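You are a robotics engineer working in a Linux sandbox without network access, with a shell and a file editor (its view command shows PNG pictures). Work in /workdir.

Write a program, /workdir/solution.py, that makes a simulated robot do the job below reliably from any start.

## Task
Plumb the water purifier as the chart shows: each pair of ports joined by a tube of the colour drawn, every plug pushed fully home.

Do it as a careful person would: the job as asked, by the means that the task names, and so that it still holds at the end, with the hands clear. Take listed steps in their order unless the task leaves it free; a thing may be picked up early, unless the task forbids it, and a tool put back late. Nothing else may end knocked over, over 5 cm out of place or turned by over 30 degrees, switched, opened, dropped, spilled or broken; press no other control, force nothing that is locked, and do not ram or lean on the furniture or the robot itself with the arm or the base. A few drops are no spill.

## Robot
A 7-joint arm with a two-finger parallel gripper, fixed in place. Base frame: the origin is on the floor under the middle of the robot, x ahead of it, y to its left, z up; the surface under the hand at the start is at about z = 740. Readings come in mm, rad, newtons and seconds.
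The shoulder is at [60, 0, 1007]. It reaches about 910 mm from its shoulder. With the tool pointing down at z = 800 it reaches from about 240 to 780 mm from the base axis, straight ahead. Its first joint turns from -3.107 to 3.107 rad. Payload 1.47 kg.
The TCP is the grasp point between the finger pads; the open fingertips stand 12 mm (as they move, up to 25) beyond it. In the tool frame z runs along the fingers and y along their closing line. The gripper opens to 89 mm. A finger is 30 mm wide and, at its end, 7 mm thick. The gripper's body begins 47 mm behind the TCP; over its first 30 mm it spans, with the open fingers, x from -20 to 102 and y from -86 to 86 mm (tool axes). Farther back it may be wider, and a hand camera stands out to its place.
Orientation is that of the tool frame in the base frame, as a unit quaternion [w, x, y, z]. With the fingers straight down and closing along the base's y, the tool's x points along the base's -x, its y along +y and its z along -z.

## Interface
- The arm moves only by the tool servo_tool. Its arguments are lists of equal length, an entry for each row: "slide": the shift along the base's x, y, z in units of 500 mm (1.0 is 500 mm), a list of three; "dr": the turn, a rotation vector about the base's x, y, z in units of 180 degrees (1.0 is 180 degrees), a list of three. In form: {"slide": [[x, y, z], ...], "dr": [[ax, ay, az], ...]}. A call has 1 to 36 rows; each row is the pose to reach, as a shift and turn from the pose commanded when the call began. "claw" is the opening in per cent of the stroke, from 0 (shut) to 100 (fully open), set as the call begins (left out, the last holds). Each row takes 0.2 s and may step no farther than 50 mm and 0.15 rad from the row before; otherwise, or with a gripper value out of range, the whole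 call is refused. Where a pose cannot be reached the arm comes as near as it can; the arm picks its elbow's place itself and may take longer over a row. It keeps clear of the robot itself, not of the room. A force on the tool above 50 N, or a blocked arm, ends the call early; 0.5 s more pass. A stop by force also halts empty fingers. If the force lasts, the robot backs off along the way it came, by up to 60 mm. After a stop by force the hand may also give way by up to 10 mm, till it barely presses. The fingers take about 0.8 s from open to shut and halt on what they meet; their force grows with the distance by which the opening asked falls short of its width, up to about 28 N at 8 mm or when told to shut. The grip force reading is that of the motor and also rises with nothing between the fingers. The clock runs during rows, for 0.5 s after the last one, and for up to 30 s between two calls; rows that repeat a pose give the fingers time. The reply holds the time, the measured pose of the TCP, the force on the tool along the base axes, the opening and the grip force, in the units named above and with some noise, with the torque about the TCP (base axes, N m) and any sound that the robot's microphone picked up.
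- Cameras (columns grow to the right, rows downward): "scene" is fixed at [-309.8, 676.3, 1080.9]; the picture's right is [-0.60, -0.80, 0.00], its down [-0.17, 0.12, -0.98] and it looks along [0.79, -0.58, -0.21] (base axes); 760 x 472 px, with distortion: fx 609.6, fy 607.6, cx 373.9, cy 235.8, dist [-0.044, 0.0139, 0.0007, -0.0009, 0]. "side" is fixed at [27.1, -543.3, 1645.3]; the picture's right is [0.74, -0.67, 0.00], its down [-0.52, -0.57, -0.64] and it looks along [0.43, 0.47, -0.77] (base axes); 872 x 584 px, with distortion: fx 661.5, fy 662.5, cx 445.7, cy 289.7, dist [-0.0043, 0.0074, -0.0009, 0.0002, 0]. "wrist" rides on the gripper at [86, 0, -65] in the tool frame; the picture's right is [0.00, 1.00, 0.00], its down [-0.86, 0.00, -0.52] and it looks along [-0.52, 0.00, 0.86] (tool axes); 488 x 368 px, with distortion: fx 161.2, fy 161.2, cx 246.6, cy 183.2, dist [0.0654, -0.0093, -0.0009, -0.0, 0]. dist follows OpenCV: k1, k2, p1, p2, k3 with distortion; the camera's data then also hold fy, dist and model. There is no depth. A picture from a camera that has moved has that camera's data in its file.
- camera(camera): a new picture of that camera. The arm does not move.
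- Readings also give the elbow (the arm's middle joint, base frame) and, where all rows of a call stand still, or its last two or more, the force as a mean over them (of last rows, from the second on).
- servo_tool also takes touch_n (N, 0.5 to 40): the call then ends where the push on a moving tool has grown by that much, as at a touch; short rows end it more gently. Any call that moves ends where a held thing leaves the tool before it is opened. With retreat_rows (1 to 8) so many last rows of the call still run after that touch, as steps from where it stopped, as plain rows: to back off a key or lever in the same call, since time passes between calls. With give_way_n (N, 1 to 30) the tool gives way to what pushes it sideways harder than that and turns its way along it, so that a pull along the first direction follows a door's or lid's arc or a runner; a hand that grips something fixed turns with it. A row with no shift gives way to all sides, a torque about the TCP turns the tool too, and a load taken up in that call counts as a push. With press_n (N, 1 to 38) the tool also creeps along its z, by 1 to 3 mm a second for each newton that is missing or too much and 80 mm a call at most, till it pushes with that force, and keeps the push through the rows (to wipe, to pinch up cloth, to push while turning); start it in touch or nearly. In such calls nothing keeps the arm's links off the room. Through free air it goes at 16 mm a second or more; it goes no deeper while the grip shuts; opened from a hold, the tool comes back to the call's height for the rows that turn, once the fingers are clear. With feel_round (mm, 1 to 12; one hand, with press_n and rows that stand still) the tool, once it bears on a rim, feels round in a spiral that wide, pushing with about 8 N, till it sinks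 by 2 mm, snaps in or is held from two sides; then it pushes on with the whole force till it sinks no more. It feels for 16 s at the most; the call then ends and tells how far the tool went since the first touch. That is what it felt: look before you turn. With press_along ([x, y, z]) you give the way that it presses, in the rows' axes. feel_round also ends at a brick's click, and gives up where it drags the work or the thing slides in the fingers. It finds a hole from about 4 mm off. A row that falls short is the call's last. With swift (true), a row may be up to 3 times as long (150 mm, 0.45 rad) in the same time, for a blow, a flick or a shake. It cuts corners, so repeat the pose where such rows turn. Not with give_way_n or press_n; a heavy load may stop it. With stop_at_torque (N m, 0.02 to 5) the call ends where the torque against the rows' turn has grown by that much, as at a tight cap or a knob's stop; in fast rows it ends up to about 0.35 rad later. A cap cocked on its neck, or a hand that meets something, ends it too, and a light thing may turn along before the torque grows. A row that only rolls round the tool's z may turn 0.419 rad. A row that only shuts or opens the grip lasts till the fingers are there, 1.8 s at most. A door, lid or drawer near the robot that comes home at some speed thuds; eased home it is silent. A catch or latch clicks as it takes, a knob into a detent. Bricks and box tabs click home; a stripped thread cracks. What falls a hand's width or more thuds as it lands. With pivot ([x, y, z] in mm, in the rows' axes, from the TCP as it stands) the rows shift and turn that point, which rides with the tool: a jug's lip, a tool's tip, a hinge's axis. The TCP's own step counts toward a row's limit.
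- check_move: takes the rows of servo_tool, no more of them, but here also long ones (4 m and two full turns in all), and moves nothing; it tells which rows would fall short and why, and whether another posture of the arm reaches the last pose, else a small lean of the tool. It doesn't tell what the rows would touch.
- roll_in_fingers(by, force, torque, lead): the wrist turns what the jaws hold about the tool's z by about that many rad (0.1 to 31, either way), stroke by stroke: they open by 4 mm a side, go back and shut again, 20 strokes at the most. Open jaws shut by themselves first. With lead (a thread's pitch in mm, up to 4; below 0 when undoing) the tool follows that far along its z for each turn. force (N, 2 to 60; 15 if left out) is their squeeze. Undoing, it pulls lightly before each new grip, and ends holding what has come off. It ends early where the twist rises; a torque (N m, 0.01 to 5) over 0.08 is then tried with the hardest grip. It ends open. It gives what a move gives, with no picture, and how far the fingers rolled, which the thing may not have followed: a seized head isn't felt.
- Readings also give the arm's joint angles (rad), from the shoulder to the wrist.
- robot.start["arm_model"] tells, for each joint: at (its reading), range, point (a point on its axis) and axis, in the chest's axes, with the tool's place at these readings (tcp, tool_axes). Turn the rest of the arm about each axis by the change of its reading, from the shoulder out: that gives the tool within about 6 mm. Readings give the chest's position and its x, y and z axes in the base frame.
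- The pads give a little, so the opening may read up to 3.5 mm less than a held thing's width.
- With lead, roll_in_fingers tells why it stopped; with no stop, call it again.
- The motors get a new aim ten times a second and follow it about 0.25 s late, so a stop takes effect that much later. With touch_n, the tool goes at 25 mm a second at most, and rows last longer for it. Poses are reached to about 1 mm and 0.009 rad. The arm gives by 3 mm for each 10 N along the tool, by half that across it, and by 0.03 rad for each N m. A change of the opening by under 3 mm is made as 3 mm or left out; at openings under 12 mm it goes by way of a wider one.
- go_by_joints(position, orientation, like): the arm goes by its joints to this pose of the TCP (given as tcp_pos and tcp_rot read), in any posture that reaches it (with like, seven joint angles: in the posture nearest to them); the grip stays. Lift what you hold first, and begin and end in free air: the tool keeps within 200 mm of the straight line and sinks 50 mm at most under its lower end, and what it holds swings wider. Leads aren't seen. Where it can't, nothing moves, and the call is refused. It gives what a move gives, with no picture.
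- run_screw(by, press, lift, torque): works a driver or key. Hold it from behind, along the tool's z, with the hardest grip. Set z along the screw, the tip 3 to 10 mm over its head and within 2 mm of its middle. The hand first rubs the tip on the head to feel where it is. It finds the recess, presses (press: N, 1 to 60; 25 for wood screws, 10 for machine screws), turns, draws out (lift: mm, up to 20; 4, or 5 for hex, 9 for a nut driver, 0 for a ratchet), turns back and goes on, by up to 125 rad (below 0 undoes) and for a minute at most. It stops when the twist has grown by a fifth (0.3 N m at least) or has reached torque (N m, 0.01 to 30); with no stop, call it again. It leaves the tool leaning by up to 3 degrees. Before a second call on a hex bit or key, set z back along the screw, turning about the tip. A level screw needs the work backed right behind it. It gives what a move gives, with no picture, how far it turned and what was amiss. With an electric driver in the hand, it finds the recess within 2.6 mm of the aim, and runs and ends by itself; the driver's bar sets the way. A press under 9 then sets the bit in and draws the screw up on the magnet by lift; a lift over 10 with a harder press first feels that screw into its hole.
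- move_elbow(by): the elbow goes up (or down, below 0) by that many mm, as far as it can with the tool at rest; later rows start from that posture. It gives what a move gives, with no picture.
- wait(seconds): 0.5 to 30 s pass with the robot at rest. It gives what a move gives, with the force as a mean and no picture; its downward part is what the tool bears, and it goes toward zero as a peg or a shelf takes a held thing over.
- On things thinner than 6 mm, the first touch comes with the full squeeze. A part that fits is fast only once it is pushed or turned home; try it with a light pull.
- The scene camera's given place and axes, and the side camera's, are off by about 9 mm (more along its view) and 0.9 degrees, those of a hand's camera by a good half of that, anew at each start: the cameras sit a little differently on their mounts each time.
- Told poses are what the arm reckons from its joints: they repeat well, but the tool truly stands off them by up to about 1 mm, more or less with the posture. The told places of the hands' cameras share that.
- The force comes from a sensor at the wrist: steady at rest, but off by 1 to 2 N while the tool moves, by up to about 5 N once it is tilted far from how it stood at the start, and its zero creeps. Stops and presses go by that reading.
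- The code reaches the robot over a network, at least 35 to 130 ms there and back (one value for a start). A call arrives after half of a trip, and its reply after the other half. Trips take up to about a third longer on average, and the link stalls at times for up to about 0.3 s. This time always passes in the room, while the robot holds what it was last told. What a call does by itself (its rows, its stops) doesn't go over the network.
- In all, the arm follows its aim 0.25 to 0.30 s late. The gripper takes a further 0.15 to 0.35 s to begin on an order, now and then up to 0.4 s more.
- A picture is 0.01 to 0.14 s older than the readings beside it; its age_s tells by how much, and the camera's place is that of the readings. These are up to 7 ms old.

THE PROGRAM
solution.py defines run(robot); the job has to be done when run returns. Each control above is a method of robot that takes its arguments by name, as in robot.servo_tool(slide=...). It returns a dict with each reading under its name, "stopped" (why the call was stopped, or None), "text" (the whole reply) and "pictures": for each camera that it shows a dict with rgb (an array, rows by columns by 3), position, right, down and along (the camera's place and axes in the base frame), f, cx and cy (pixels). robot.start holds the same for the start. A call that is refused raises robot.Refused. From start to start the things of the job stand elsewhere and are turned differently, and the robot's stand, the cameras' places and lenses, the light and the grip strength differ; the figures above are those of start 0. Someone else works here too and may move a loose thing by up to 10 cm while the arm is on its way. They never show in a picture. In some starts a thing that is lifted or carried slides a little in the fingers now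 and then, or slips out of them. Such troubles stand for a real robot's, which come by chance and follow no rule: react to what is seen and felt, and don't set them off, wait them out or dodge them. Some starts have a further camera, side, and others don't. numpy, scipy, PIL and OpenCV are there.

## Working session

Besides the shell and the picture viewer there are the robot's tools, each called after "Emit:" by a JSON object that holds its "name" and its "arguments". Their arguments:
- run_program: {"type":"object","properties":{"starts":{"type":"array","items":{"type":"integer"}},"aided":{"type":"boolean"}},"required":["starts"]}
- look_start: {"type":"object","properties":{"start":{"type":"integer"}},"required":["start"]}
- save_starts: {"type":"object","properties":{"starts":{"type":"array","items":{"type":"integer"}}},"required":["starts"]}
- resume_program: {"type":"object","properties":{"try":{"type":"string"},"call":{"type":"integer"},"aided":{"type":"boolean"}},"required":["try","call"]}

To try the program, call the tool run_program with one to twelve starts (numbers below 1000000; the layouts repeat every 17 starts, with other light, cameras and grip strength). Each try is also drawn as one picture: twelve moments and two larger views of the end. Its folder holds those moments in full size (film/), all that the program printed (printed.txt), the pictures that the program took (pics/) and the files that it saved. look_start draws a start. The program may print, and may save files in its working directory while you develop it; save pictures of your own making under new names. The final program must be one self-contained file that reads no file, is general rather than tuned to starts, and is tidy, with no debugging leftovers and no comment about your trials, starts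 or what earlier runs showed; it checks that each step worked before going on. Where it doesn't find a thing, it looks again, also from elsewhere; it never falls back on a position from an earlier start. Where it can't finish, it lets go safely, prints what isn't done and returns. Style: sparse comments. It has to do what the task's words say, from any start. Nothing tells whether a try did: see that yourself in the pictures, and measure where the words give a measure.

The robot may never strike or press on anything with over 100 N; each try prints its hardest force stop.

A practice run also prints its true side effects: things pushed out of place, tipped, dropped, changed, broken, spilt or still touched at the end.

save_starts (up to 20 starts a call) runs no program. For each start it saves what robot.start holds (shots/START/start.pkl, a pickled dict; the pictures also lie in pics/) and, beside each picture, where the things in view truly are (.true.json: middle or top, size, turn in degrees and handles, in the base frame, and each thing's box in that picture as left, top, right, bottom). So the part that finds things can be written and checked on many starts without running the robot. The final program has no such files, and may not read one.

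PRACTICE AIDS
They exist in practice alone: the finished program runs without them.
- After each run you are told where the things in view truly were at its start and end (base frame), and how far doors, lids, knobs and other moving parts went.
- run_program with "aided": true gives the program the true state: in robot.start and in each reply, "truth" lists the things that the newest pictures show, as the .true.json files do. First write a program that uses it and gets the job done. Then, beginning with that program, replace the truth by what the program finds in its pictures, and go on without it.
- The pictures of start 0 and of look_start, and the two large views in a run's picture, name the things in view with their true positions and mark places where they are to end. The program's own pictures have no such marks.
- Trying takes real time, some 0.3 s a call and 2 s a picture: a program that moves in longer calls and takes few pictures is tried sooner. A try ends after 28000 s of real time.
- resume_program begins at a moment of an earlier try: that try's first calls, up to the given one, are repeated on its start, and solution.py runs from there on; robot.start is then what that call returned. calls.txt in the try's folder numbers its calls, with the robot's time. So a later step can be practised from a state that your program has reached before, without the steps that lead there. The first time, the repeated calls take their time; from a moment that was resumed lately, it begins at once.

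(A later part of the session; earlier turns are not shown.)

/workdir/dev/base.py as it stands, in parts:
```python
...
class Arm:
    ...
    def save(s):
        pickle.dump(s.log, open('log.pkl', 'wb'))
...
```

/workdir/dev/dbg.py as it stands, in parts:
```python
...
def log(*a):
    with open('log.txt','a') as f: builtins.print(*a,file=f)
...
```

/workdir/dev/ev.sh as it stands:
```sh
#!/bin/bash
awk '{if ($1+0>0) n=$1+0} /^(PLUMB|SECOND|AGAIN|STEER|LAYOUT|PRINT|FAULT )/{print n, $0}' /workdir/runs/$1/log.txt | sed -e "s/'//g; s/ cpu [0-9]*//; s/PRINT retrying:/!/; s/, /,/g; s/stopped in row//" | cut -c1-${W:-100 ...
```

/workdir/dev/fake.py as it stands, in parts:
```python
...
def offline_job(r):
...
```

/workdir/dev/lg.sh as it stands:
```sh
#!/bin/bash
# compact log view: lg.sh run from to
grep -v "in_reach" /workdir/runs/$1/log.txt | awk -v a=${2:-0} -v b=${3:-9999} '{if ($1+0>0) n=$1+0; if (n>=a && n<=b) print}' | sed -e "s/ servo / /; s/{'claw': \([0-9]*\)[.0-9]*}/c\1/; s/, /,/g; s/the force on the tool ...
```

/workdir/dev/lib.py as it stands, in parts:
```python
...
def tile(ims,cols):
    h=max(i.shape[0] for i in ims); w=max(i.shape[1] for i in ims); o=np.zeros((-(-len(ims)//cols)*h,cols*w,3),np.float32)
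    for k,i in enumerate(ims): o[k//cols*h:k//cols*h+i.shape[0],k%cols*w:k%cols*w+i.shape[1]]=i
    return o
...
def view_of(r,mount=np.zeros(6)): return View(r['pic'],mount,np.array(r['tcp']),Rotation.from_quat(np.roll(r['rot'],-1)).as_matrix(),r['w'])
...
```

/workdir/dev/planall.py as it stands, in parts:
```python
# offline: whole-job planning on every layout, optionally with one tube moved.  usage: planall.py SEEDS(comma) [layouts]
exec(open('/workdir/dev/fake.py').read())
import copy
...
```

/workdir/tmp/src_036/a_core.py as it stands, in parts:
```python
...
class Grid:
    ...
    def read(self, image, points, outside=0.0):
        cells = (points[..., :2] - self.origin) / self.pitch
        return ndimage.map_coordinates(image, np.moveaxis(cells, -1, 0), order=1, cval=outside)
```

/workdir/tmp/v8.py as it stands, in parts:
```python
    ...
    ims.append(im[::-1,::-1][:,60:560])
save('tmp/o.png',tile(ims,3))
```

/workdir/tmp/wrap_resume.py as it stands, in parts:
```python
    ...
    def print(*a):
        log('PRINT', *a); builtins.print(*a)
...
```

Emit:
{"name": "run_program", "arguments": {"starts": [125,128,122,131,129,119,120,126,127,116,117,118], "aided": true}}

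```text
start 125: the program ran to its end; ended at 887 s after 591 calls; force stops 3, the hardest at 51 N; side effects: none; picture: runs/036_start125/film.png
truly, at the start (base frame, mm): red tube middle [442.0, 421.0, 745.0]; red tube plug middle [317.0, 429.0, 747.0], turned -94.0 degrees; red tube plug middle [566.0, 412.0, 747.0], turned -94.0 degrees; white tube middle [534.0, -117.0, 745.0]; white tube plug middle [413.0, -145.0, 747.0], turned -77.0 degrees; white tube plug middle [655.0, -87.0, 747.0], turned -76.0 degrees; white tube middle [435.0, 463.0, 745.0]; white tube plug middle [310.0, 467.0, 747.0], turned -92.0 degrees; white tube plug middle [559.0, 458.0, 747.0], turned -92.0 degrees; white tube middle [481.0, 517.0, 745.0]; white tube plug middle [357.0, 506.0, 747.0], turned -85.0 degrees; white tube plug middle [605.0, 528.0, 747.0], turned -85.0 degrees; blue tube middle [469.0, -91.0, 745.0]; blue tube plug middle [344.0, -91.0, 747.0], turned -90.0 degrees; blue tube plug middle [593.0, -90.0, 747.0], turned -89.0 degrees; blue tube middle [412.0, 607.0, 745.0]
truly, at the end (base frame, mm): red tube middle [342.0, 321.0, 879.0]; red tube plug middle [347.0, 286.0, 812.0], turned -5.0 degrees; red tube plug middle [336.0, 355.0, 812.0], turned 21.0 degrees; white tube middle [373.0, 34.0, 878.0]; white tube plug middle [410.0, 40.0, 812.0], turned 173.0 degrees; white tube plug middle [339.0, 43.0, 812.0], turned -1.0 degrees; white tube middle [497.0, 317.0, 879.0]; white tube plug middle [506.0, 350.0, 812.0], turned -177.0 degrees; white tube plug middle [487.0, 282.0, 812.0], turned -179.0 degrees; white tube middle [410.0, 319.0, 880.0]; white tube plug middle [402.0, 353.0, 812.0], turned -153.0 degrees; white tube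 plug middle [417.0, 284.0, 813.0], turned 178.0 degrees; blue tube middle [513.0, 28.0, 877.0]; blue tube plug middle [550.0, 36.0, 812.0], turned 179.0 degrees; blue tube plug middle [479.0, 38.0, 812.0], turned 0.0 degrees; blue tube middle [566.0, 314.0, 879.0]

start 128: the program ran to its end; ended at 1035 s after 721 calls; force stops 3, the hardest at 50 N; side effects: none; picture: runs/036_start128/film.png
truly, at the start (base frame, mm): red tube middle [653.0, 230.0, 745.0]; red tube plug middle [536.0, 190.0, 747.0], turned -72.0 degrees; red tube plug middle [768.0, 278.0, 747.0], turned -67.0 degrees; white tube middle [585.0, -316.0, 745.0]; white tube plug middle [460.0, -316.0, 747.0], turned -90.0 degrees; white tube plug middle [709.0, -317.0, 747.0], turned -90.0 degrees; white tube middle [604.0, 295.0, 749.0]; white tube plug middle [482.0, 271.0, 747.0], turned 101.0 degrees; white tube plug middle [725.0, 326.0, 747.0], turned 102.0 degrees; white tube middle [658.0, 253.0, 748.0]; white tube plug middle [595.0, 361.0, 747.0], turned -153.0 degrees; white tube plug middle [717.0, 143.0, 749.0], turned -156.0 degrees; blue tube middle [613.0, -371.0, 745.0]; blue tube plug middle [488.0, -376.0, 747.0], turned -87.0 degrees; blue tube plug middle [737.0, -365.0, 747.0], turned -87.0 degrees; blue tube middle [600.0, 377.0, 745.0]
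truly, at the end (base frame, mm): red tube middle [437.0, 112.0, 879.0]; red tube plug middle [431.0, 146.0, 812.0], turned 151.0 degrees; red tube plug middle [446.0, 78.0, 812.0], turned -129.0 degrees; white tube middle [490.0, -172.0, 878.0]; white tube plug middle [526.0, -162.0, 812.0], turned 174.0 degrees; white tube plug middle [456.0, -165.0, 812.0], turned 4.0 degrees; white tube middle [504.0, 114.0, 879.0]; white tube plug middle [496.0, 149.0, 812.0], turned 85.0 degrees; white tube plug middle [516.0, 81.0, 812.0], turned -61.0 degrees; white tube middle [593.0, 119.0, 879.0]; white tube plug middle [586.0, 84.0, 812.0], turned 23.0 degrees; white tube plug middle [600.0, 153.0, 812.0], turned -10.0 degrees; blue tube middle [631.0, -166.0, 877.0]; blue tube plug middle [666.0, -157.0, 812.0], turned 180.0 degrees; blue tube plug middle [596.0, -160.0, 812.0], turned 3.0 degrees; blue tube middle [661.0, 122.0, 879.0]

start 122: the program ran to its end; ended at 897 s after 601 calls; force stops 2, the hardest at 50 N; side effects: none; picture: runs/036_start122/film.png
truly, at the start (base frame, mm): red tube middle [481.0, 220.0, 745.0]; red tube plug middle [357.0, 228.0, 747.0], turned -94.0 degrees; red tube plug middle [605.0, 211.0, 747.0], turned -94.0 degrees; white tube middle [544.0, -325.0, 745.0]; white tube plug middle [420.0, -336.0, 747.0], turned -85.0 degrees; white tube plug middle [668.0, -314.0, 747.0], turned -85.0 degrees; white tube middle [562.0, 229.0, 745.0]; white tube plug middle [438.0, 242.0, 747.0], turned -96.0 degrees; white tube plug middle [686.0, 216.0, 747.0], turned -96.0 degrees; white tube middle [485.0, 365.0, 747.0]; white tube plug middle [370.0, 319.0, 747.0], turned -68.0 degrees; white tube plug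 middle [598.0, 419.0, 747.0], turned -58.0 degrees; blue tube middle [618.0, -358.0, 745.0]; blue tube plug middle [494.0, -358.0, 747.0], turned -90.0 degrees; blue tube plug middle [743.0, -358.0, 747.0], turned -90.0 degrees; blue tube middle [592.0, 397.0, 745.0]
truly, at the end (base frame, mm): red tube middle [412.0, 107.0, 879.0]; red tube plug middle [419.0, 72.0, 812.0], turned 1.0 degrees; red tube plug middle [404.0, 140.0, 812.0], turned 17.0 degrees; white tube middle [462.0, -178.0, 878.0]; white tube plug middle [498.0, -169.0, 812.0], turned 176.0 degrees; white tube plug middle [428.0, -171.0, 812.0], turned 5.0 degrees; white tube middle [480.0, 110.0, 879.0]; white tube plug middle [469.0, 143.0, 812.0], turned -152.0 degrees; white tube plug middle [489.0, 75.0, 812.0], turned -174.0 degrees; white tube middle [567.0, 112.0, 879.0]; white tube plug middle [559.0, 77.0, 812.0], turned -44.0 degrees; white tube plug middle [574.0, 147.0, 812.0], turned 20.0 degrees; blue tube middle [602.0, -173.0, 878.0]; blue tube plug middle [638.0, -164.0, 812.0], turned 177.0 degrees; blue tube plug middle [567.0, -166.0, 812.0], turned 6.0 degrees; blue tube middle [633.0, 115.0, 879.0]

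start 131: the program ran to its end; ended at 925 s after 541 calls; force stops 3, the hardest at 50 N; side effects: none; picture: runs/036_start131/film.png
truly, at the start (base frame, mm): red tube middle [535.0, 345.0, 745.0]; red tube plug middle [411.0, 346.0, 747.0], turned -90.0 degrees; red tube plug middle [660.0, 345.0, 747.0], turned -90.0 degrees; white tube middle [555.0, -323.0, 748.0]; white tube plug middle [565.0, -199.0, 747.0], turned -97.0 degrees; white tube plug middle [537.0, -446.0, 747.0], turned 163.0 degrees; white tube middle [578.0, 415.0, 745.0]; white tube plug middle [454.0, 401.0, 747.0], turned -83.0 degrees; white tube plug middle [702.0, 429.0, 747.0], turned -84.0 degrees; white tube middle [508.0, 426.0, 745.0]; white tube plug middle [384.0, 411.0, 747.0], turned -83.0 degrees; white tube plug middle [631.0, 441.0, 747.0], turned -83.0 degrees; blue tube middle [636.0, -313.0, 751.0]; blue tube plug middle [619.0, -436.0, 747.0], turned -9.0 degrees; blue tube plug middle [653.0, -190.0, 747.0], turned -7.0 degrees; blue tube middle [531.0, 554.0, 745.0]
truly, at the end (base frame, mm): red tube middle [462.0, 237.0, 879.0]; red tube plug middle [471.0, 203.0, 812.0], turned 3.0 degrees; red tube plug middle [453.0, 270.0, 812.0], turned 23.0 degrees; white tube middle [522.0, -45.0, 878.0]; white tube plug middle [558.0, -35.0, 812.0], turned -142.0 degrees; white tube plug middle [487.0, -40.0, 812.0], turned -41.0 degrees; white tube middle [531.0, 242.0, 879.0]; white tube plug middle [519.0, 275.0, 812.0], turned -150.0 degrees; white tube plug middle [541.0, 208.0, 812.0], turned -173.0 degrees; white tube middle [618.0, 247.0, 879.0]; white tube plug middle [623.0, 282.0, 812.0], turned -164.0 degrees; white tube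 plug middle [611.0, 213.0, 812.0], turned -178.0 degrees; blue tube middle [662.0, -35.0, 878.0]; blue tube plug middle [698.0, -26.0, 812.0], turned 149.0 degrees; blue tube plug middle [627.0, -31.0, 812.0], turned 30.0 degrees; blue tube middle [687.0, 253.0, 879.0]
retrying: a move ended early: stopped in row 28: the held thing left the tool; the commanded pose is now the measured one

start 129: the program ran to its end; ended at 891 s after 550 calls; force stops 3, the hardest at 50 N; side effects: none; picture: runs/036_start129/film.png
truly, at the start (base frame, mm): red tube middle [432.0, 414.0, 745.0]; red tube plug middle [308.0, 414.0, 747.0], turned -90.0 degrees; red tube plug middle [557.0, 413.0, 747.0], turned -90.0 degrees; white tube middle [546.0, -115.0, 745.0]; white tube plug middle [423.0, -95.0, 747.0], turned -99.0 degrees; white tube plug middle [669.0, -135.0, 747.0], turned -99.0 degrees; white tube middle [520.0, 470.0, 745.0]; white tube plug middle [396.0, 482.0, 747.0], turned -96.0 degrees; white tube plug middle [644.0, 457.0, 747.0], turned -96.0 degrees; white tube middle [495.0, 514.0, 745.0]; white tube plug middle [372.0, 528.0, 747.0], turned -96.0 degrees; white tube plug middle [619.0, 500.0, 747.0], turned -96.0 degrees; blue tube middle [448.0, -136.0, 745.0]; blue tube plug middle [331.0, -94.0, 747.0], turned -110.0 degrees; blue tube plug middle [565.0, -178.0, 747.0], turned -110.0 degrees; blue tube middle [494.0, 613.0, 745.0]
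truly, at the end (base frame, mm): red tube middle [405.0, 317.0, 879.0]; red tube plug middle [411.0, 283.0, 812.0], turned -2.0 degrees; red tube plug middle [399.0, 351.0, 812.0], turned 18.0 degrees; white tube middle [443.0, 31.0, 878.0]; white tube plug middle [479.0, 39.0, 812.0], turned -179.0 degrees; white tube plug middle [408.0, 39.0, 812.0], turned 0.0 degrees; white tube middle [474.0, 317.0, 879.0]; white tube plug middle [465.0, 351.0, 812.0], turned -156.0 degrees; white tube plug middle [481.0, 282.0, 812.0], turned -178.0 degrees; white tube middle [562.0, 316.0, 879.0]; white tube plug middle [569.0, 350.0, 812.0], turned -161.0 degrees; white tube plug middle [551.0, 281.0, 812.0], turned 178.0 degrees; blue tube middle [583.0, 29.0, 878.0]; blue tube plug middle [548.0, 38.0, 812.0], turned 175.0 degrees; blue tube plug middle [619.0, 37.0, 812.0], turned 5.0 degrees; blue tube middle [630.0, 316.0, 879.0]

start 119: the program ran to its end; ended at 1031 s after 683 calls; force stops 2, the hardest at 50 N; side effects: none; picture: runs/036_start119/film.png
truly, at the start (base frame, mm): red tube middle [455.0, 270.0, 745.0]; red tube plug middle [331.0, 270.0, 747.0], turned -90.0 degrees; red tube plug middle [579.0, 270.0, 747.0], turned -90.0 degrees; white tube middle [443.0, -273.0, 749.0]; white tube plug middle [320.0, -291.0, 747.0], turned 99.0 degrees; white tube plug middle [564.0, -245.0, 747.0], turned 85.0 degrees; white tube middle [524.0, 342.0, 745.0]; white tube plug middle [401.0, 321.0, 747.0], turned -81.0 degrees; white tube plug middle [647.0, 364.0, 747.0], turned -80.0 degrees; white tube middle [409.0, 348.0, 747.0]; white tube plug middle [288.0, 317.0, 747.0], turned -76.0 degrees; white tube plug middle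 [529.0, 381.0, 747.0], turned -74.0 degrees; blue tube middle [449.0, -329.0, 745.0]; blue tube plug middle [324.0, -334.0, 747.0], turned -88.0 degrees; blue tube plug middle [573.0, -325.0, 747.0], turned -88.0 degrees; blue tube middle [478.0, 371.0, 746.0]
truly, at the end (base frame, mm): red tube middle [333.0, 171.0, 879.0]; red tube plug middle [327.0, 205.0, 812.0], turned -167.0 degrees; red tube plug middle [339.0, 136.0, 812.0], turned -177.0 degrees; white tube middle [368.0, -117.0, 877.0]; white tube plug middle [334.0, -108.0, 812.0], turned 141.0 degrees; white tube plug middle [405.0, -109.0, 812.0], turned 33.0 degrees; white tube middle [489.0, 168.0, 879.0]; white tube plug middle [497.0, 202.0, 812.0], turned -171.0 degrees; white tube plug middle [479.0, 134.0, 812.0], turned 179.0 degrees; white tube middle [373.0, 140.0, 753.0]; white tube plug middle [359.0, 263.0, 748.0], turned -170.0 degrees; white tube plug middle [384.0, 16.0, 756.0], turned -174.0 degrees; blue tube middle [508.0, -119.0, 878.0]; blue tube plug middle [545.0, -111.0, 812.0], turned 175.0 degrees; blue tube plug middle [474.0, -110.0, 812.0], turned -1.0 degrees; blue tube middle [555.0, 167.0, 879.0]
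retrying: a move ended early: stopped in row 25: the held thing left the tool; the commanded pose is now the measured one
retrying: the plug is no longer where it lay
retrying: the plug is no longer where it lay
not done: the white tube from CARBON OUT to PUMP IN

start 120: the program ran to its end; ended at 1518 s after 1078 calls; force stops 3, the hardest at 50 N; side effects: none; picture: runs/036_start120/film.png
truly, at the start (base frame, mm): red tube middle [472.0, 391.0, 748.0]; red tube plug middle [358.0, 342.0, 752.0], turned -65.0 degrees; red tube plug middle [579.0, 454.0, 747.0], turned -58.0 degrees; white tube middle [415.0, -153.0, 745.0]; white tube plug middle [290.0, -151.0, 747.0], turned -91.0 degrees; white tube plug middle [539.0, -155.0, 747.0], turned -91.0 degrees; white tube middle [413.0, 379.0, 745.0]; white tube plug middle [290.0, 394.0, 747.0], turned -95.0 degrees; white tube plug middle [535.0, 355.0, 747.0], turned -103.0 degrees; white tube middle [375.0, 477.0, 745.0]; white tube plug middle [251.0, 479.0, 747.0], turned -91.0 degrees; white tube plug middle [500.0, 475.0, 747.0], turned -91.0 degrees; blue tube middle [539.0, -270.0, 752.0]; blue tube plug middle [429.0, -327.0, 747.0], turned 177.0 degrees; blue tube plug middle [647.0, -208.0, 747.0], turned 49.0 degrees; blue tube middle [497.0, 537.0, 745.0]
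truly, at the end (base frame, mm): red tube middle [274.0, 274.0, 879.0]; red tube plug middle [273.0, 308.0, 812.0], turned 109.0 degrees; red tube plug middle [280.0, 239.0, 812.0], turned -93.0 degrees; white tube middle [294.0, -24.0, 871.0]; white tube plug middle [332.0, -9.0, 812.0], turned 173.0 degrees; white tube plug middle [261.0, -5.0, 812.0], turned -6.0 degrees; white tube middle [430.0, 262.0, 879.0]; white tube plug middle [442.0, 295.0, 812.0], turned 144.0 degrees; white tube plug middle [420.0, 228.0, 812.0], turned -158.0 degrees; white tube middle [367.0, 275.0, 862.0]; white tube plug middle [338.0, 303.0, 812.0], turned -146.0 degrees; white tube plug middle [350.0, 233.0, 812.0], turned 163.0 degrees; blue tube middle [435.0, -37.0, 848.0]; blue tube plug middle [401.0, -15.0, 812.0], turned 122.0 degrees; blue tube plug middle [471.0, -21.0, 812.0], turned 48.0 degrees; blue tube middle [499.0, 257.0, 879.0]
retrying: the free plug was not seen clearly
retrying: a move ended early: stopped in row 4: the held thing left the tool; the commanded pose is now the measured one
retrying: the plug is no longer where it lay
retrying: the port is not where it was
retrying: the plug did not go in
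retrying: a move ended early: stopped in row 4: the held thing left the tool; the commanded pose is now the measured one
retrying: the plug did not go in
not done: the black tube from WASTE to RESTRICTOR IN

start 126: the program ran to its end; ended at 1010 s after 710 calls; force stops 3, the hardest at 50 N; side effects: none; picture: runs/036_start126/film.png
truly, at the start (base frame, mm): red tube middle [484.0, 266.0, 745.0]; red tube plug middle [359.0, 259.0, 747.0], turned -87.0 degrees; red tube plug middle [608.0, 272.0, 747.0], turned -87.0 degrees; white tube middle [552.0, -275.0, 745.0]; white tube plug middle [428.0, -286.0, 747.0], turned -85.0 degrees; white tube plug middle [676.0, -264.0, 747.0], turned -85.0 degrees; white tube middle [435.0, 315.0, 745.0]; white tube plug middle [310.0, 314.0, 747.0], turned -90.0 degrees; white tube plug middle [559.0, 316.0, 747.0], turned -90.0 degrees; white tube middle [553.0, 382.0, 745.0]; white tube plug middle [429.0, 374.0, 747.0], turned -86.0 degrees; white tube plug middle [677.0, 389.0, 747.0], turned -86.0 degrees; blue tube middle [443.0, -313.0, 745.0]; blue tube plug middle [320.0, -325.0, 747.0], turned -84.0 degrees; blue tube plug middle [567.0, -301.0, 747.0], turned -85.0 degrees; blue tube middle [433.0, 417.0, 745.0]
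truly, at the end (base frame, mm): red tube middle [372.0, 158.0, 879.0]; red tube plug middle [368.0, 193.0, 812.0], turned -163.0 degrees; red tube plug middle [378.0, 124.0, 812.0], turned -176.0 degrees; white tube middle [400.0, -130.0, 878.0]; white tube plug middle [437.0, -123.0, 812.0], turned 175.0 degrees; white tube plug middle [366.0, -120.0, 812.0], turned -2.0 degrees; white tube middle [527.0, 152.0, 879.0]; white tube plug middle [538.0, 185.0, 812.0], turned 151.0 degrees; white tube plug middle [518.0, 117.0, 812.0], turned -180.0 degrees; white tube middle [442.0, 156.0, 879.0]; white tube plug middle [434.0, 190.0, 812.0], turned -155.0 degrees; white tube plug middle [448.0, 120.0, 812.0], turned 179.0 degrees; blue tube middle [540.0, -136.0, 878.0]; blue tube plug middle [577.0, -130.0, 812.0], turned 179.0 degrees; blue tube plug middle [506.0, -126.0, 812.0], turned -3.0 degrees; blue tube middle [595.0, 148.0, 879.0]

start 127: the program ran to its end; ended at 960 s after 626 calls; force stops 2, the hardest at 50 N; side effects: none; picture: runs/036_start127/film.png
truly, at the start (base frame, mm): red tube middle [518.0, 310.0, 745.0]; red tube plug middle [394.0, 320.0, 747.0], turned -95.0 degrees; red tube plug middle [642.0, 299.0, 747.0], turned -95.0 degrees; white tube middle [563.0, -227.0, 745.0]; white tube plug middle [439.0, -217.0, 747.0], turned -95.0 degrees; white tube plug middle [687.0, -237.0, 747.0], turned -95.0 degrees; white tube middle [584.0, 380.0, 745.0]; white tube plug middle [462.0, 355.0, 747.0], turned -78.0 degrees; white tube plug middle [706.0, 405.0, 747.0], turned -78.0 degrees; white tube middle [482.0, 399.0, 745.0]; white tube plug middle [360.0, 378.0, 747.0], turned -80.0 degrees; white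 tube plug middle [605.0, 420.0, 747.0], turned -80.0 degrees; blue tube middle [506.0, -273.0, 745.0]; blue tube plug middle [382.0, -262.0, 747.0], turned -95.0 degrees; blue tube plug middle [630.0, -284.0, 747.0], turned -95.0 degrees; blue tube middle [515.0, 511.0, 745.0]
truly, at the end (base frame, mm): red tube middle [378.0, 197.0, 879.0]; red tube plug middle [371.0, 230.0, 812.0], turned -161.0 degrees; red tube plug middle [386.0, 163.0, 812.0], turned -177.0 degrees; white tube middle [425.0, -89.0, 877.0]; white tube plug middle [462.0, -79.0, 812.0], turned -172.0 degrees; white tube plug middle [391.0, -81.0, 812.0], turned -1.0 degrees; white tube middle [532.0, 201.0, 879.0]; white tube plug middle [541.0, 235.0, 812.0], turned 153.0 degrees; white tube plug middle [525.0, 166.0, 812.0], turned -176.0 degrees; white tube middle [447.0, 199.0, 879.0]; white tube plug middle [437.0, 232.0, 812.0], turned -154.0 degrees; white tube plug middle [456.0, 164.0, 812.0], turned -176.0 degrees; blue tube middle [565.0, -85.0, 878.0]; blue tube plug middle [601.0, -76.0, 812.0], turned -176.0 degrees; blue tube plug middle [531.0, -78.0, 812.0], turned -11.0 degrees; blue tube middle [601.0, 202.0, 879.0]

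start 116: the program ran to its end; ended at 975 s after 654 calls; force stops 2, the hardest at 50 N; side effects: none; picture: runs/036_start116/film.png
truly, at the start (base frame, mm): red tube middle [649.0, 310.0, 745.0]; red tube plug middle [525.0, 304.0, 747.0], turned -85.0 degrees; red tube plug middle [774.0, 307.0, 747.0], turned -94.0 degrees; white tube middle [504.0, -234.0, 745.0]; white tube plug middle [379.0, -234.0, 747.0], turned -90.0 degrees; white tube plug middle [628.0, -234.0, 747.0], turned -90.0 degrees; white tube middle [544.0, 337.0, 745.0]; white tube plug middle [420.0, 328.0, 747.0], turned -84.0 degrees; white tube plug middle [669.0, 338.0, 747.0], turned -91.0 degrees; white tube middle [653.0, 407.0, 747.0]; white tube plug middle [529.0, 398.0, 747.0], turned -85.0 degrees; white tube plug middle [777.0, 416.0, 747.0], turned -86.0 degrees; blue tube middle [609.0, -261.0, 745.0]; blue tube plug middle [486.0, -280.0, 747.0], turned -81.0 degrees; blue tube plug middle [732.0, -241.0, 747.0], turned -81.0 degrees; blue tube middle [580.0, 405.0, 745.0]
truly, at the end (base frame, mm): red tube middle [396.0, 200.0, 879.0]; red tube plug middle [388.0, 233.0, 812.0], turned -161.0 degrees; red tube plug middle [405.0, 165.0, 812.0], turned -177.0 degrees; white tube middle [455.0, -84.0, 878.0]; white tube plug middle [490.0, -74.0, 812.0], turned -179.0 degrees; white tube plug middle [420.0, -78.0, 812.0], turned 5.0 degrees; white tube middle [463.0, 204.0, 879.0]; white tube plug middle [453.0, 237.0, 812.0], turned 180.0 degrees; white tube plug middle [475.0, 169.0, 812.0], turned -172.0 degrees; white tube middle [551.0, 209.0, 879.0]; white tube plug middle [557.0, 243.0, 812.0], turned -178.0 degrees; white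 tube plug middle [545.0, 174.0, 812.0], turned -177.0 degrees; blue tube middle [594.0, -76.0, 877.0]; blue tube plug middle [630.0, -65.0, 812.0], turned -173.0 degrees; blue tube plug middle [559.0, -70.0, 812.0], turned 3.0 degrees; blue tube middle [619.0, 213.0, 879.0]

start 117: the program ran to its end; ended at 928 s after 608 calls; force stops 2, the hardest at 51 N; side effects: none; picture: runs/036_start117/film.png
truly, at the start (base frame, mm): red tube middle [525.0, 320.0, 745.0]; red tube plug middle [401.0, 330.0, 747.0], turned -95.0 degrees; red tube plug middle [649.0, 309.0, 747.0], turned -95.0 degrees; white tube middle [469.0, -226.0, 745.0]; white tube plug middle [345.0, -222.0, 747.0], turned -92.0 degrees; white tube plug middle [594.0, -230.0, 747.0], turned -92.0 degrees; white tube middle [455.0, 347.0, 745.0]; white tube plug middle [331.0, 353.0, 747.0], turned -93.0 degrees; white tube plug middle [580.0, 341.0, 747.0], turned -93.0 degrees; white tube middle [598.0, 371.0, 745.0]; white tube plug middle [475.0, 386.0, 747.0], turned -97.0 degrees; white tube plug middle [722.0, 356.0, 747.0], turned -97.0 degrees; blue tube middle [641.0, -287.0, 745.0]; blue tube plug middle [518.0, -265.0, 747.0], turned -100.0 degrees; blue tube plug middle [763.0, -308.0, 747.0], turned -100.0 degrees; blue tube middle [529.0, 472.0, 745.0]
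truly, at the end (base frame, mm): red tube middle [366.0, 193.0, 879.0]; red tube plug middle [361.0, 227.0, 812.0], turned -158.0 degrees; red tube plug middle [372.0, 159.0, 812.0], turned -179.0 degrees; white tube middle [396.0, -94.0, 878.0]; white tube plug middle [432.0, -88.0, 812.0], turned -177.0 degrees; white tube plug middle [361.0, -85.0, 812.0], turned -1.0 degrees; white tube middle [523.0, 187.0, 879.0]; white tube plug middle [531.0, 221.0, 812.0], turned -173.0 degrees; white tube plug middle [512.0, 153.0, 812.0], turned 175.0 degrees; white tube middle [436.0, 191.0, 879.0]; white tube plug middle [427.0, 225.0, 812.0], turned -153.0 degrees; white tube plug middle [442.0, 156.0, 812.0], turned 177.0 degrees; blue tube middle [535.0, -100.0, 878.0]; blue tube plug middle [572.0, -93.0, 812.0], turned 167.0 degrees; blue tube plug middle [501.0, -91.0, 812.0], turned 0.0 degrees; blue tube middle [590.0, 185.0, 879.0]
retrying: a move ended early: stopped in row 6: the held thing left the tool; the commanded pose is now the measured one

start 118: the program ran to its end; ended at 1037 s after 686 calls; force stops 1, the hardest at 50 N; side effects: none; picture: runs/036_start118/film.png
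truly, at the start (base frame, mm): red tube middle [551.0, 280.0, 745.0]; red tube plug middle [427.0, 277.0, 747.0], turned -88.0 degrees; red tube plug middle [676.0, 283.0, 747.0], turned -89.0 degrees; white tube middle [572.0, -264.0, 745.0]; white tube plug middle [447.0, -265.0, 747.0], turned -90.0 degrees; white tube plug middle [696.0, -264.0, 747.0], turned -90.0 degrees; white tube middle [610.0, 318.0, 745.0]; white tube plug middle [485.0, 314.0, 747.0], turned -88.0 degrees; white tube plug middle [734.0, 323.0, 747.0], turned -88.0 degrees; white tube middle [542.0, 331.0, 745.0]; white tube plug middle [418.0, 331.0, 747.0], turned -90.0 degrees; white tube plug middle [667.0, 330.0, 747.0], turned -90.0 degrees; blue tube middle [598.0, -301.0, 745.0]; blue tube plug middle [474.0, -305.0, 747.0], turned -88.0 degrees; blue tube plug middle [723.0, -297.0, 747.0], turned -88.0 degrees; blue tube middle [558.0, 439.0, 745.0]
truly, at the end (base frame, mm): red tube middle [455.0, 153.0, 879.0]; red tube plug middle [445.0, 186.0, 812.0], turned -155.0 degrees; red tube plug middle [463.0, 119.0, 812.0], turned -173.0 degrees; white tube middle [515.0, -130.0, 878.0]; white tube plug middle [551.0, -119.0, 812.0], turned -178.0 degrees; white tube plug middle [480.0, -125.0, 812.0], turned 6.0 degrees; white tube middle [523.0, 157.0, 879.0]; white tube plug middle [511.0, 191.0, 812.0], turned -145.0 degrees; white tube plug middle [533.0, 123.0, 812.0], turned -172.0 degrees; white tube middle [609.0, 164.0, 879.0]; white tube plug middle [615.0, 198.0, 812.0], turned 174.0 degrees; white tube plug middle [603.0, 128.0, 812.0], turned -171.0 degrees; blue tube middle [656.0, -120.0, 878.0]; blue tube plug middle [690.0, -110.0, 812.0], turned -178.0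 degrees; blue tube plug middle [620.0, -115.0, 812.0], turned 7.0 degrees; blue tube middle [677.0, 169.0, 879.0]
```

```bash
cd /workdir; dev/ev.sh 036_start120; echo; dev/ev.sh 036_start119 | tail -14; grep -h "left the tool" runs/036_*/log.txt | grep -v PRINT | sed 's/F \[.*stopped/ stopped/' | cut -c1-75
```

```text
23 PLUMB (black,DRAIN,RESTRICTOR OUT) cost 33 at [ 325. -249.  748.] grip -179 heading 71
65 SECOND (black,DRAIN,RESTRICTOR OUT)
71 ! the free plug was not seen clearly
80 SECOND (black,DRAIN,RESTRICTOR OUT)
138 LAYOUT blue [[434.0,-326.0],[638.0,-212.0]]
149 PLUMB (black,WASTE,RESTRICTOR IN) cost 0 at [ 549. -283.  748.] grip 6 heading 86
156 ! a move ended early:  4: the held thing left the tool; the commanded pose is now the measured o
167 PLUMB (black,WASTE,RESTRICTOR IN) cost 4 at [ 184. -249.  748.] grip 95 heading 86
170 ! the plug is no longer where it lay
181 PLUMB (white,CARBON OUT,PUMP IN) cost 0 at [488. 473. 748.] grip -1 heading -94
201 SECOND (white,CARBON OUT,PUMP IN)
230 PLUMB (blue,TASTE OUT,FAUCET) cost 0 at [608. 510. 748.] grip -12 heading -94
252 SECOND (blue,TASTE OUT,FAUCET)
281 PLUMB (red,SEDIMENT IN,SUPPLY) cost 13 at [568. 450. 748.] grip 33 heading -94
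303 SECOND (red,SEDIMENT IN,SUPPLY)
332 PLUMB (white,MEMBRANE IN,PUMP OUT) cost 4 at [525. 360. 748.] grip -21 heading -94
376 SECOND (white,MEMBRANE IN,PUMP OUT)
404 PLUMB (blue,MEMBRANE OUT,TASTE IN) cost 0 at [ 482. -329.  748.] grip 9 heading 86
464 SECOND (blue,MEMBRANE OUT,TASTE IN)
538 LAYOUT white [[529.0,-157.0],[295.0,-154.0]]
548 PLUMB (white,SEDIMENT OUT,CARBON IN) cost 0 at [ 530. -219.  748.] grip 19 heading 86
584 SECOND (white,SEDIMENT OUT,CARBON IN)
641 PLUMB (black,WASTE,RESTRICTOR IN) cost 25 at [ 561. -283.  748.] grip 7 heading 86
650 ! the port is not where it was
660 PLUMB (black,WASTE,RESTRICTOR IN) cost 24 at [ 338. -350.  748.] grip -160 heading 86
850 ! the plug did not go in
862 LAYOUT black [[342.0,-355.0],[529.0,-215.0]]
868 ! a move ended early:  4: the held thing left the tool; the commanded pose is now the measured o
879 PLUMB (black,WASTE,RESTRICTOR IN) cost 0 at [ 528. -216.  748.] grip 40 heading 116
1070 ! the plug did not go in
1078 PRINT not done: the black tube from WASTE to RESTRICTOR IN

273 SECOND (white,SEDIMENT OUT,CARBON IN)
323 PLUMB (red,SEDIMENT IN,SUPPLY) cost 8 at [573. 270. 746.] grip -20 heading -91
359 SECOND (red,SEDIMENT IN,SUPPLY)
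387 PLUMB (white,CARBON OUT,PUMP IN) cost 31 at [296. 318. 746.] grip 195 heading -91
394 ! a move ended early:  25: the held thing left the tool; the commanded pose is now the measured 
404 PLUMB (blue,TASTE OUT,FAUCET) cost 7 at [585. 320. 746.] grip -26 heading -91
426 SECOND (blue,TASTE OUT,FAUCET)
520 PLUMB (white,MEMBRANE IN,PUMP OUT) cost 4 at [640. 362. 746.] grip -0 heading -91
561 SECOND (white,MEMBRANE IN,PUMP OUT)
620 PLUMB (white,CARBON OUT,PUMP IN) cost 0 at [241. 222. 746.] grip -92 heading -91
623 ! the plug is no longer where it lay
638 PLUMB (white,CARBON OUT,PUMP IN) cost 26 at [241. 220. 746.] grip -90 heading -91
641 ! the plug is no longer where it lay
683 PRINT not done: the white tube from CARBON OUT to PUMP IN
293 go servo 27  t 461.2 [619.4, 307.4, 864.5]  stopped in row 6: the held 
394 go servo 27  t 588.1 [363.9, 319.7, 1001.3]  stopped in row 25: the hel
156 go servo 25  t 243.6 [531.5, -270.7, 847.9]  stopped in row 4: the held
868 go servo 28  t 1271.5 [331.5, -361.8, 857.1]  stopped in row 4: the hel
255 go servo 33  t 439.6 [484.0, 358.3, 1000.7]  stopped in row 28: the hel
```

View /workdir/runs/036_start120/film.png

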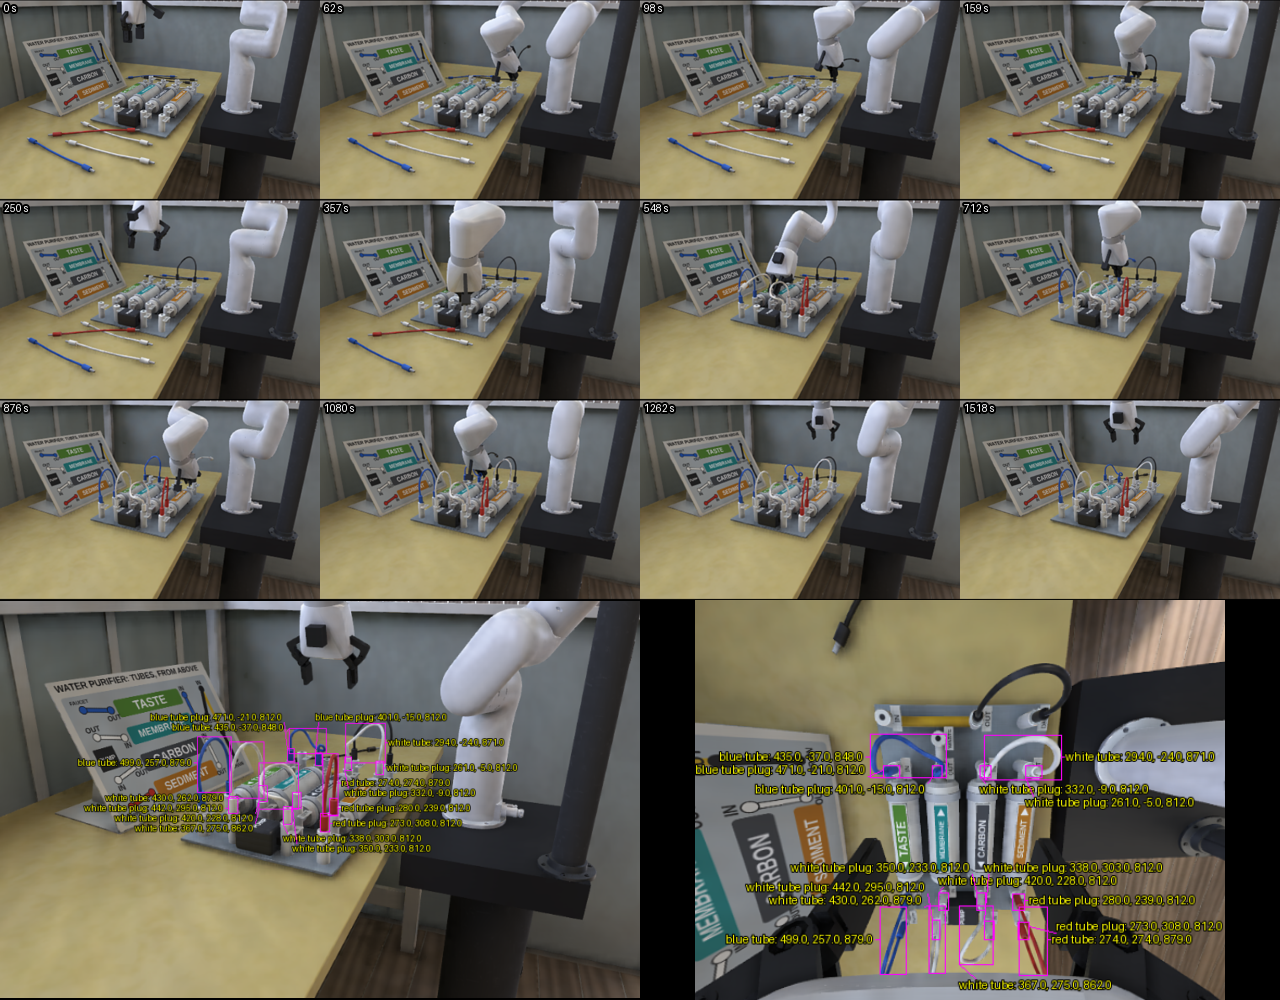

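```bash
cd /workdir && grep -n "CHOOSE" runs/036_start120/log.txt | sed 's/ cpu.*//' | tr '\n' ';'; echo; W=135 dev/lg.sh 036_start120 645 684 | sed 's/ q \[[^]]*\]//' | head -62; cat > tmp/v9.py <<'E'
exec(open('/workdir/dev/fake.py').read())
r='runs/036_start120'
j,L,V=offline_job(r)
print({k:np.round(v,1).tolist() for k,v in j.ports.items() if k in('WASTE','MEMBRANE OUT','RESTRICTOR IN')})
S=[l for l in L if l['n'] in (167,404,538) or 641<=l['n']<=900 and l['tag'] in('sight','inspect')]
ims=[]
for l in S[:8]:
    v=view_of(l,j.arm.mount); im=v.rgb[:290].copy(); cv2.putText(im,'%d %s'%(l['n'],l['tag']),(5,15),0,.5,(255,255,0)); ims.append(im)
save('tmp/o.png',tile(ims,4))
E
python tmp/v9.py
```

```text
24:CHOOSE blue(0.0) white(0.0) black(0.0) black(1.0);177:CHOOSE blue(0.0) white(0.0) black(1.0);190:CHOOSE blue(0.0) white(0.0) black(0.0);212:CHOOSE blue(0.0) black(0.0) white(0.0) black(0.0);230:CHOOSE blue(0.0) white(0.0) white(1.0) red(0.0);292:CHOOSE blue(0.0) red(0.0) white(1.0);356:CHOOSE red(0.0) white(1.0);420:CHOOSE white(0.0);515:CHOOSE blue(0.0) black(0.0) white(0.0);694:CHOOSE white(0.0) black(0.0);706:CHOOSE white(0.0) black(0.0);830:CHOOSE black(0.0);854:CHOOSE black(0.0);1133:CHOOSE black(0.0);1153:CHOOSE black(0.0);
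645 go 4 {claw: 33.78378378378378,touch_n: 12} t 988.2 [549.4,-281.2,791.0] F [1.2,-0.3,-0.1] w 30.5 q [1.42,-0.97,-2.13,2.33,-0.27,-0.
646 close_on 4 {touch_n: 5} t 989.6 [549.2,-281.1,768.8] F [1.1,-0.4,0.2] w 30.5
647 close_on 1 c0 t 991.0 [549.2,-281.1,768.8] F [1.2,-0.5,-0.2] w 13.5
648 go 25  t 996.6 [397.6,-43.1,862.0] F [-0.4,-5.2,2.8] w 13.5
649 sight pic
    hole_beside [400.27,-63.23,807.44] 0.12999999523162842
650 back_along 26  t 1002.5 [549.8,-281.3,774.3] F [1.3,-0.2,0.1] w 13.5
PRINT retrying: the port is not where it was
651 recover 1 c36 t 1003.8 [549.6,-281.5,774.4] F [1.4,-0.6,0.2] w 31.6
652 recover 1  t 1004.6 [549.0,-281.3,799.2] F [1.3,-0.5,-0.1] w 31.6
653 rise 4  t 1006.0 [549.1,-281.8,973.6] F [1.8,-0.8,0.2] w 31.6
654 go 10 c100 t 1009.4 [380.9,197.2,1000.3] F [-0.3,0.2,-0.1] w 88.8
655 inspect pic
656 go 14 c100 t 1013.8 [369.4,41.1,1000.8] F [-0.3,-0.2,-0.2] w 88.8
657 go 4 c100 t 1015.1 [367.5,16.7,1000.9] F [-0.3,-0.4,-0.2] w 88.8
658 inspect pic
659 go 5 c100 t 1017.1 [373.4,-169.9,975.9] F [-0.4,-0.3,-0.1] w 88.8
660 view_side pic
CHOOSE black(0.0) cpu 66
PLUMB (black,WASTE,RESTRICTOR IN) cost 24 at [ 338. -350.  748.] grip -160 heading 86 cpu 66
661 go 11 c33 t 1021.3 [388.5,-331.4,819.7] F [-1.1,-0.7,0.8] w 30.0
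662 find_again pic
    lying_plug [338.38,-348.21,747.58] [-0.94,-0.34,0.0] 1.21
664 go 4 {claw: 33.78378378378378,touch_n: 12} t 1024.0 [349.7,-344.1,791.7] F [-1.0,-0.7,0.5] w 30.0 q [-0.35,0.62,-0.24,1.85,-0.54,1.
665 close_on 4 {touch_n: 5} t 1025.5 [349.1,-344.4,769.8] F [-1.0,-1.0,0.6] w 30.0
666 close_on 1 c0 t 1026.9 [349.2,-344.4,770.0] F [-1.0,-0.9,0.9] w 14.0
667 go 27  t 1032.9 [342.8,-333.2,1002.5] F [-0.6,0.1,0.3] w 13.5
668 go 19  t 1037.3 [396.3,-43.2,863.4] F [-2.8,-5.0,5.8] w 13.5
669 sight pic
    hole_beside [399.57,-63.17,809.37] 0.07000000029802322
    held_plug [-10.08,-1.6,21.53]
670 go 1  t 1038.1 [398.3,-43.6,851.4] F [-6.1,-7.7,9.1] w 13.5
671 tap 9 {touch_n: 4} t 1039.8 [396.5,-44.2,845.9] F [-4.3,-4.5,6.4] w 13.5 stopped in row 
    tap -0.6
672 go 1  t 1040.6 [397.2,-43.4,848.3] F [-3.5,-3.5,4.1] w 13.5
673 go 1  t 1041.4 [399.1,-41.8,856.4] F [-2.3,-3.4,-1.3] w 13.5
674 sight pic
    hole_beside [400.11,-63.22,811.06] 0.07999999821186066
    held_plug [-12.33,-1.0,18.85]
675 go 1  t 1042.3 [399.9,-41.5,849.6] F [-4.8,-5.9,5.4] w 13.5
676 tap 10 {touch_n: 4} t 1043.8 [397.8,-43.1,846.4] F [-4.0,-4.2,5.4] w 13.5 stopped in row
    tap -4.3
677 go 1  t 1044.6 [397.7,-42.7,849.0] F [-2.3,-2.8,2.3] w 13.5
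678 go 1  t 1045.3 [398.6,-42.4,846.1] F [-5.9,-6.3,8.8] w 13.5
679 tap 8 {touch_n: 4} t 1046.8 [397.0,-44.4,843.0] F [-3.9,-4.1,6.8] w 13.5 stopped in row 5: 
    tap -2.2
680 go 1  t 1047.6 [397.9,-44.0,846.0] F [-3.3,-2.6,4.2] w 13.5
681 go 1  t 1048.4 [399.0,-41.6,846.4] F [-3.6,-3.6,1.9] w 13.5
682 tap 7 {touch_n: 4} t 1049.8 [398.5,-42.4,843.9] F [-2.9,-3.9,4.8] w 13.5 stopped in row 4
    tap -0.5
683 go 1  t 1050.6 [398.7,-41.6,845.9] F [-3.6,-3.8,2.1] w 13.5
684 go 1  t 1051.4 [399.2,-43.6,845.7] F [-4.6,-3.9,5.6] w 13.5
{'MEMBRANE OUT': [399.7, -17.0, 807.6], 'WASTE': [396.3, -62.9, 807.6], 'RESTRICTOR IN': [471.1, -95.5, 807.6]}
```

View /workdir/tmp/o.png

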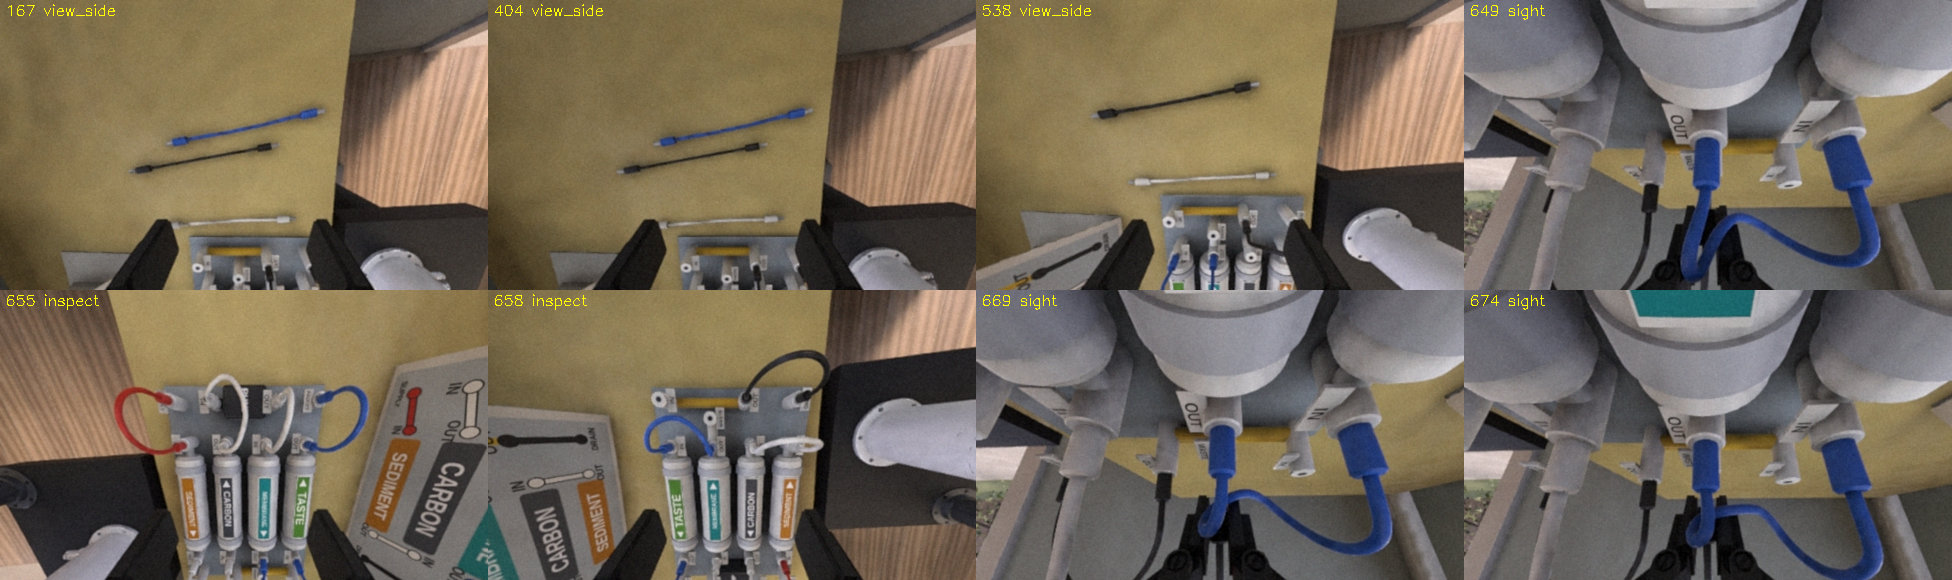

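```bash
cd /workdir && cat > tmp/v10.py <<'E'
exec(open('/workdir/dev/fake.py').read())
ims=[]
for r,n0 in (('runs/036_start119',394),('runs/036_start131',255),('runs/035_start104',443)):
    j,L,V=offline_job(r)
    S=[l for l in L if l['n']>n0][:3]
    print(r,{k:np.round(v[:2]).tolist() for k,v in j.ports.items() if k in('SUPPLY','FAUCET','SEDIMENT IN')},[(t['name'][:2],t['centre']) for t in S[0]['truth'] if t['centre'][1]>0 and 'plug' in t['name'] and t['centre'][2]!=812])
    for l in (S[0],S[2]):
        v=view_of(l,j.arm.mount); im=cv2.resize(v.rgb[20:290,60:430],None,fx=1.6,fy=1.6,interpolation=cv2.INTER_CUBIC); cv2.putText(im,'%d %s'%(l['n'],l['tag']),(5,15),0,.5,(255,255,0)); ims.append(im)
save('tmp/o.png',tile(ims[::2]+ims[1::2],3))
E
python tmp/v10.py; python - <<'E'
import glob,re,numpy as np
C=[];F=[]
for r in sorted(glob.glob('/workdir/runs/03[56]_*')):
    L=open(r+'/log.txt').read().split('\n')
    for i,l in enumerate(L):
        if 'hole_beside' in l and not r.endswith('120'):
            C.append(float(l.split()[-1])); m=re.search(r"F \[(.*?)\]",L[i-2]); F.append(np.array(eval(m[1])))
C=np.array(C);F=np.array(F); print(len(C),np.sort(C)[:15].round(2),np.sort(np.hypot(*F[:,:2].T))[-8:].round(1),np.sort(F[:,2])[[0,1,2,-3,-2,-1]])
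E
```

```text
runs/036_start119 {'SUPPLY': [328.0, 204.0], 'FAUCET': [564.0, 201.0], 'SEDIMENT IN': [340.0, 136.0]} [('wh', [401.0, 321.0, 747.0]), ('wh', [647.0, 364.0, 747.0]), ('wh', [359.0, 263.0, 748.0]), ('wh', [384.0, 16.0, 756.0])]
runs/036_start131 {'SUPPLY': [453.0, 270.0], 'FAUCET': [688.0, 286.0], 'SEDIMENT IN': [470.0, 203.0]} [('re', [481.0, 369.0, 748.0]), ('re', [519.0, 123.0, 756.0])]
runs/035_start104 {'SUPPLY': [245.0, 316.0], 'FAUCET': [480.0, 335.0], 'SEDIMENT IN': [263.0, 249.0]} [('wh', [437.0, 666.0, 747.0]), ('wh', [432.0, 417.0, 747.0])]
432 [0.33 0.34 0.34 0.35 0.35 0.35 0.35 0.35 0.36 0.36 0.36 0.36 0.36 0.36
 0.36] [2.5 2.7 2.8 2.8 3.  3.  3.2 3.3] [-3.1 -2.6 -2.5  3.3  3.3  3.8]
```

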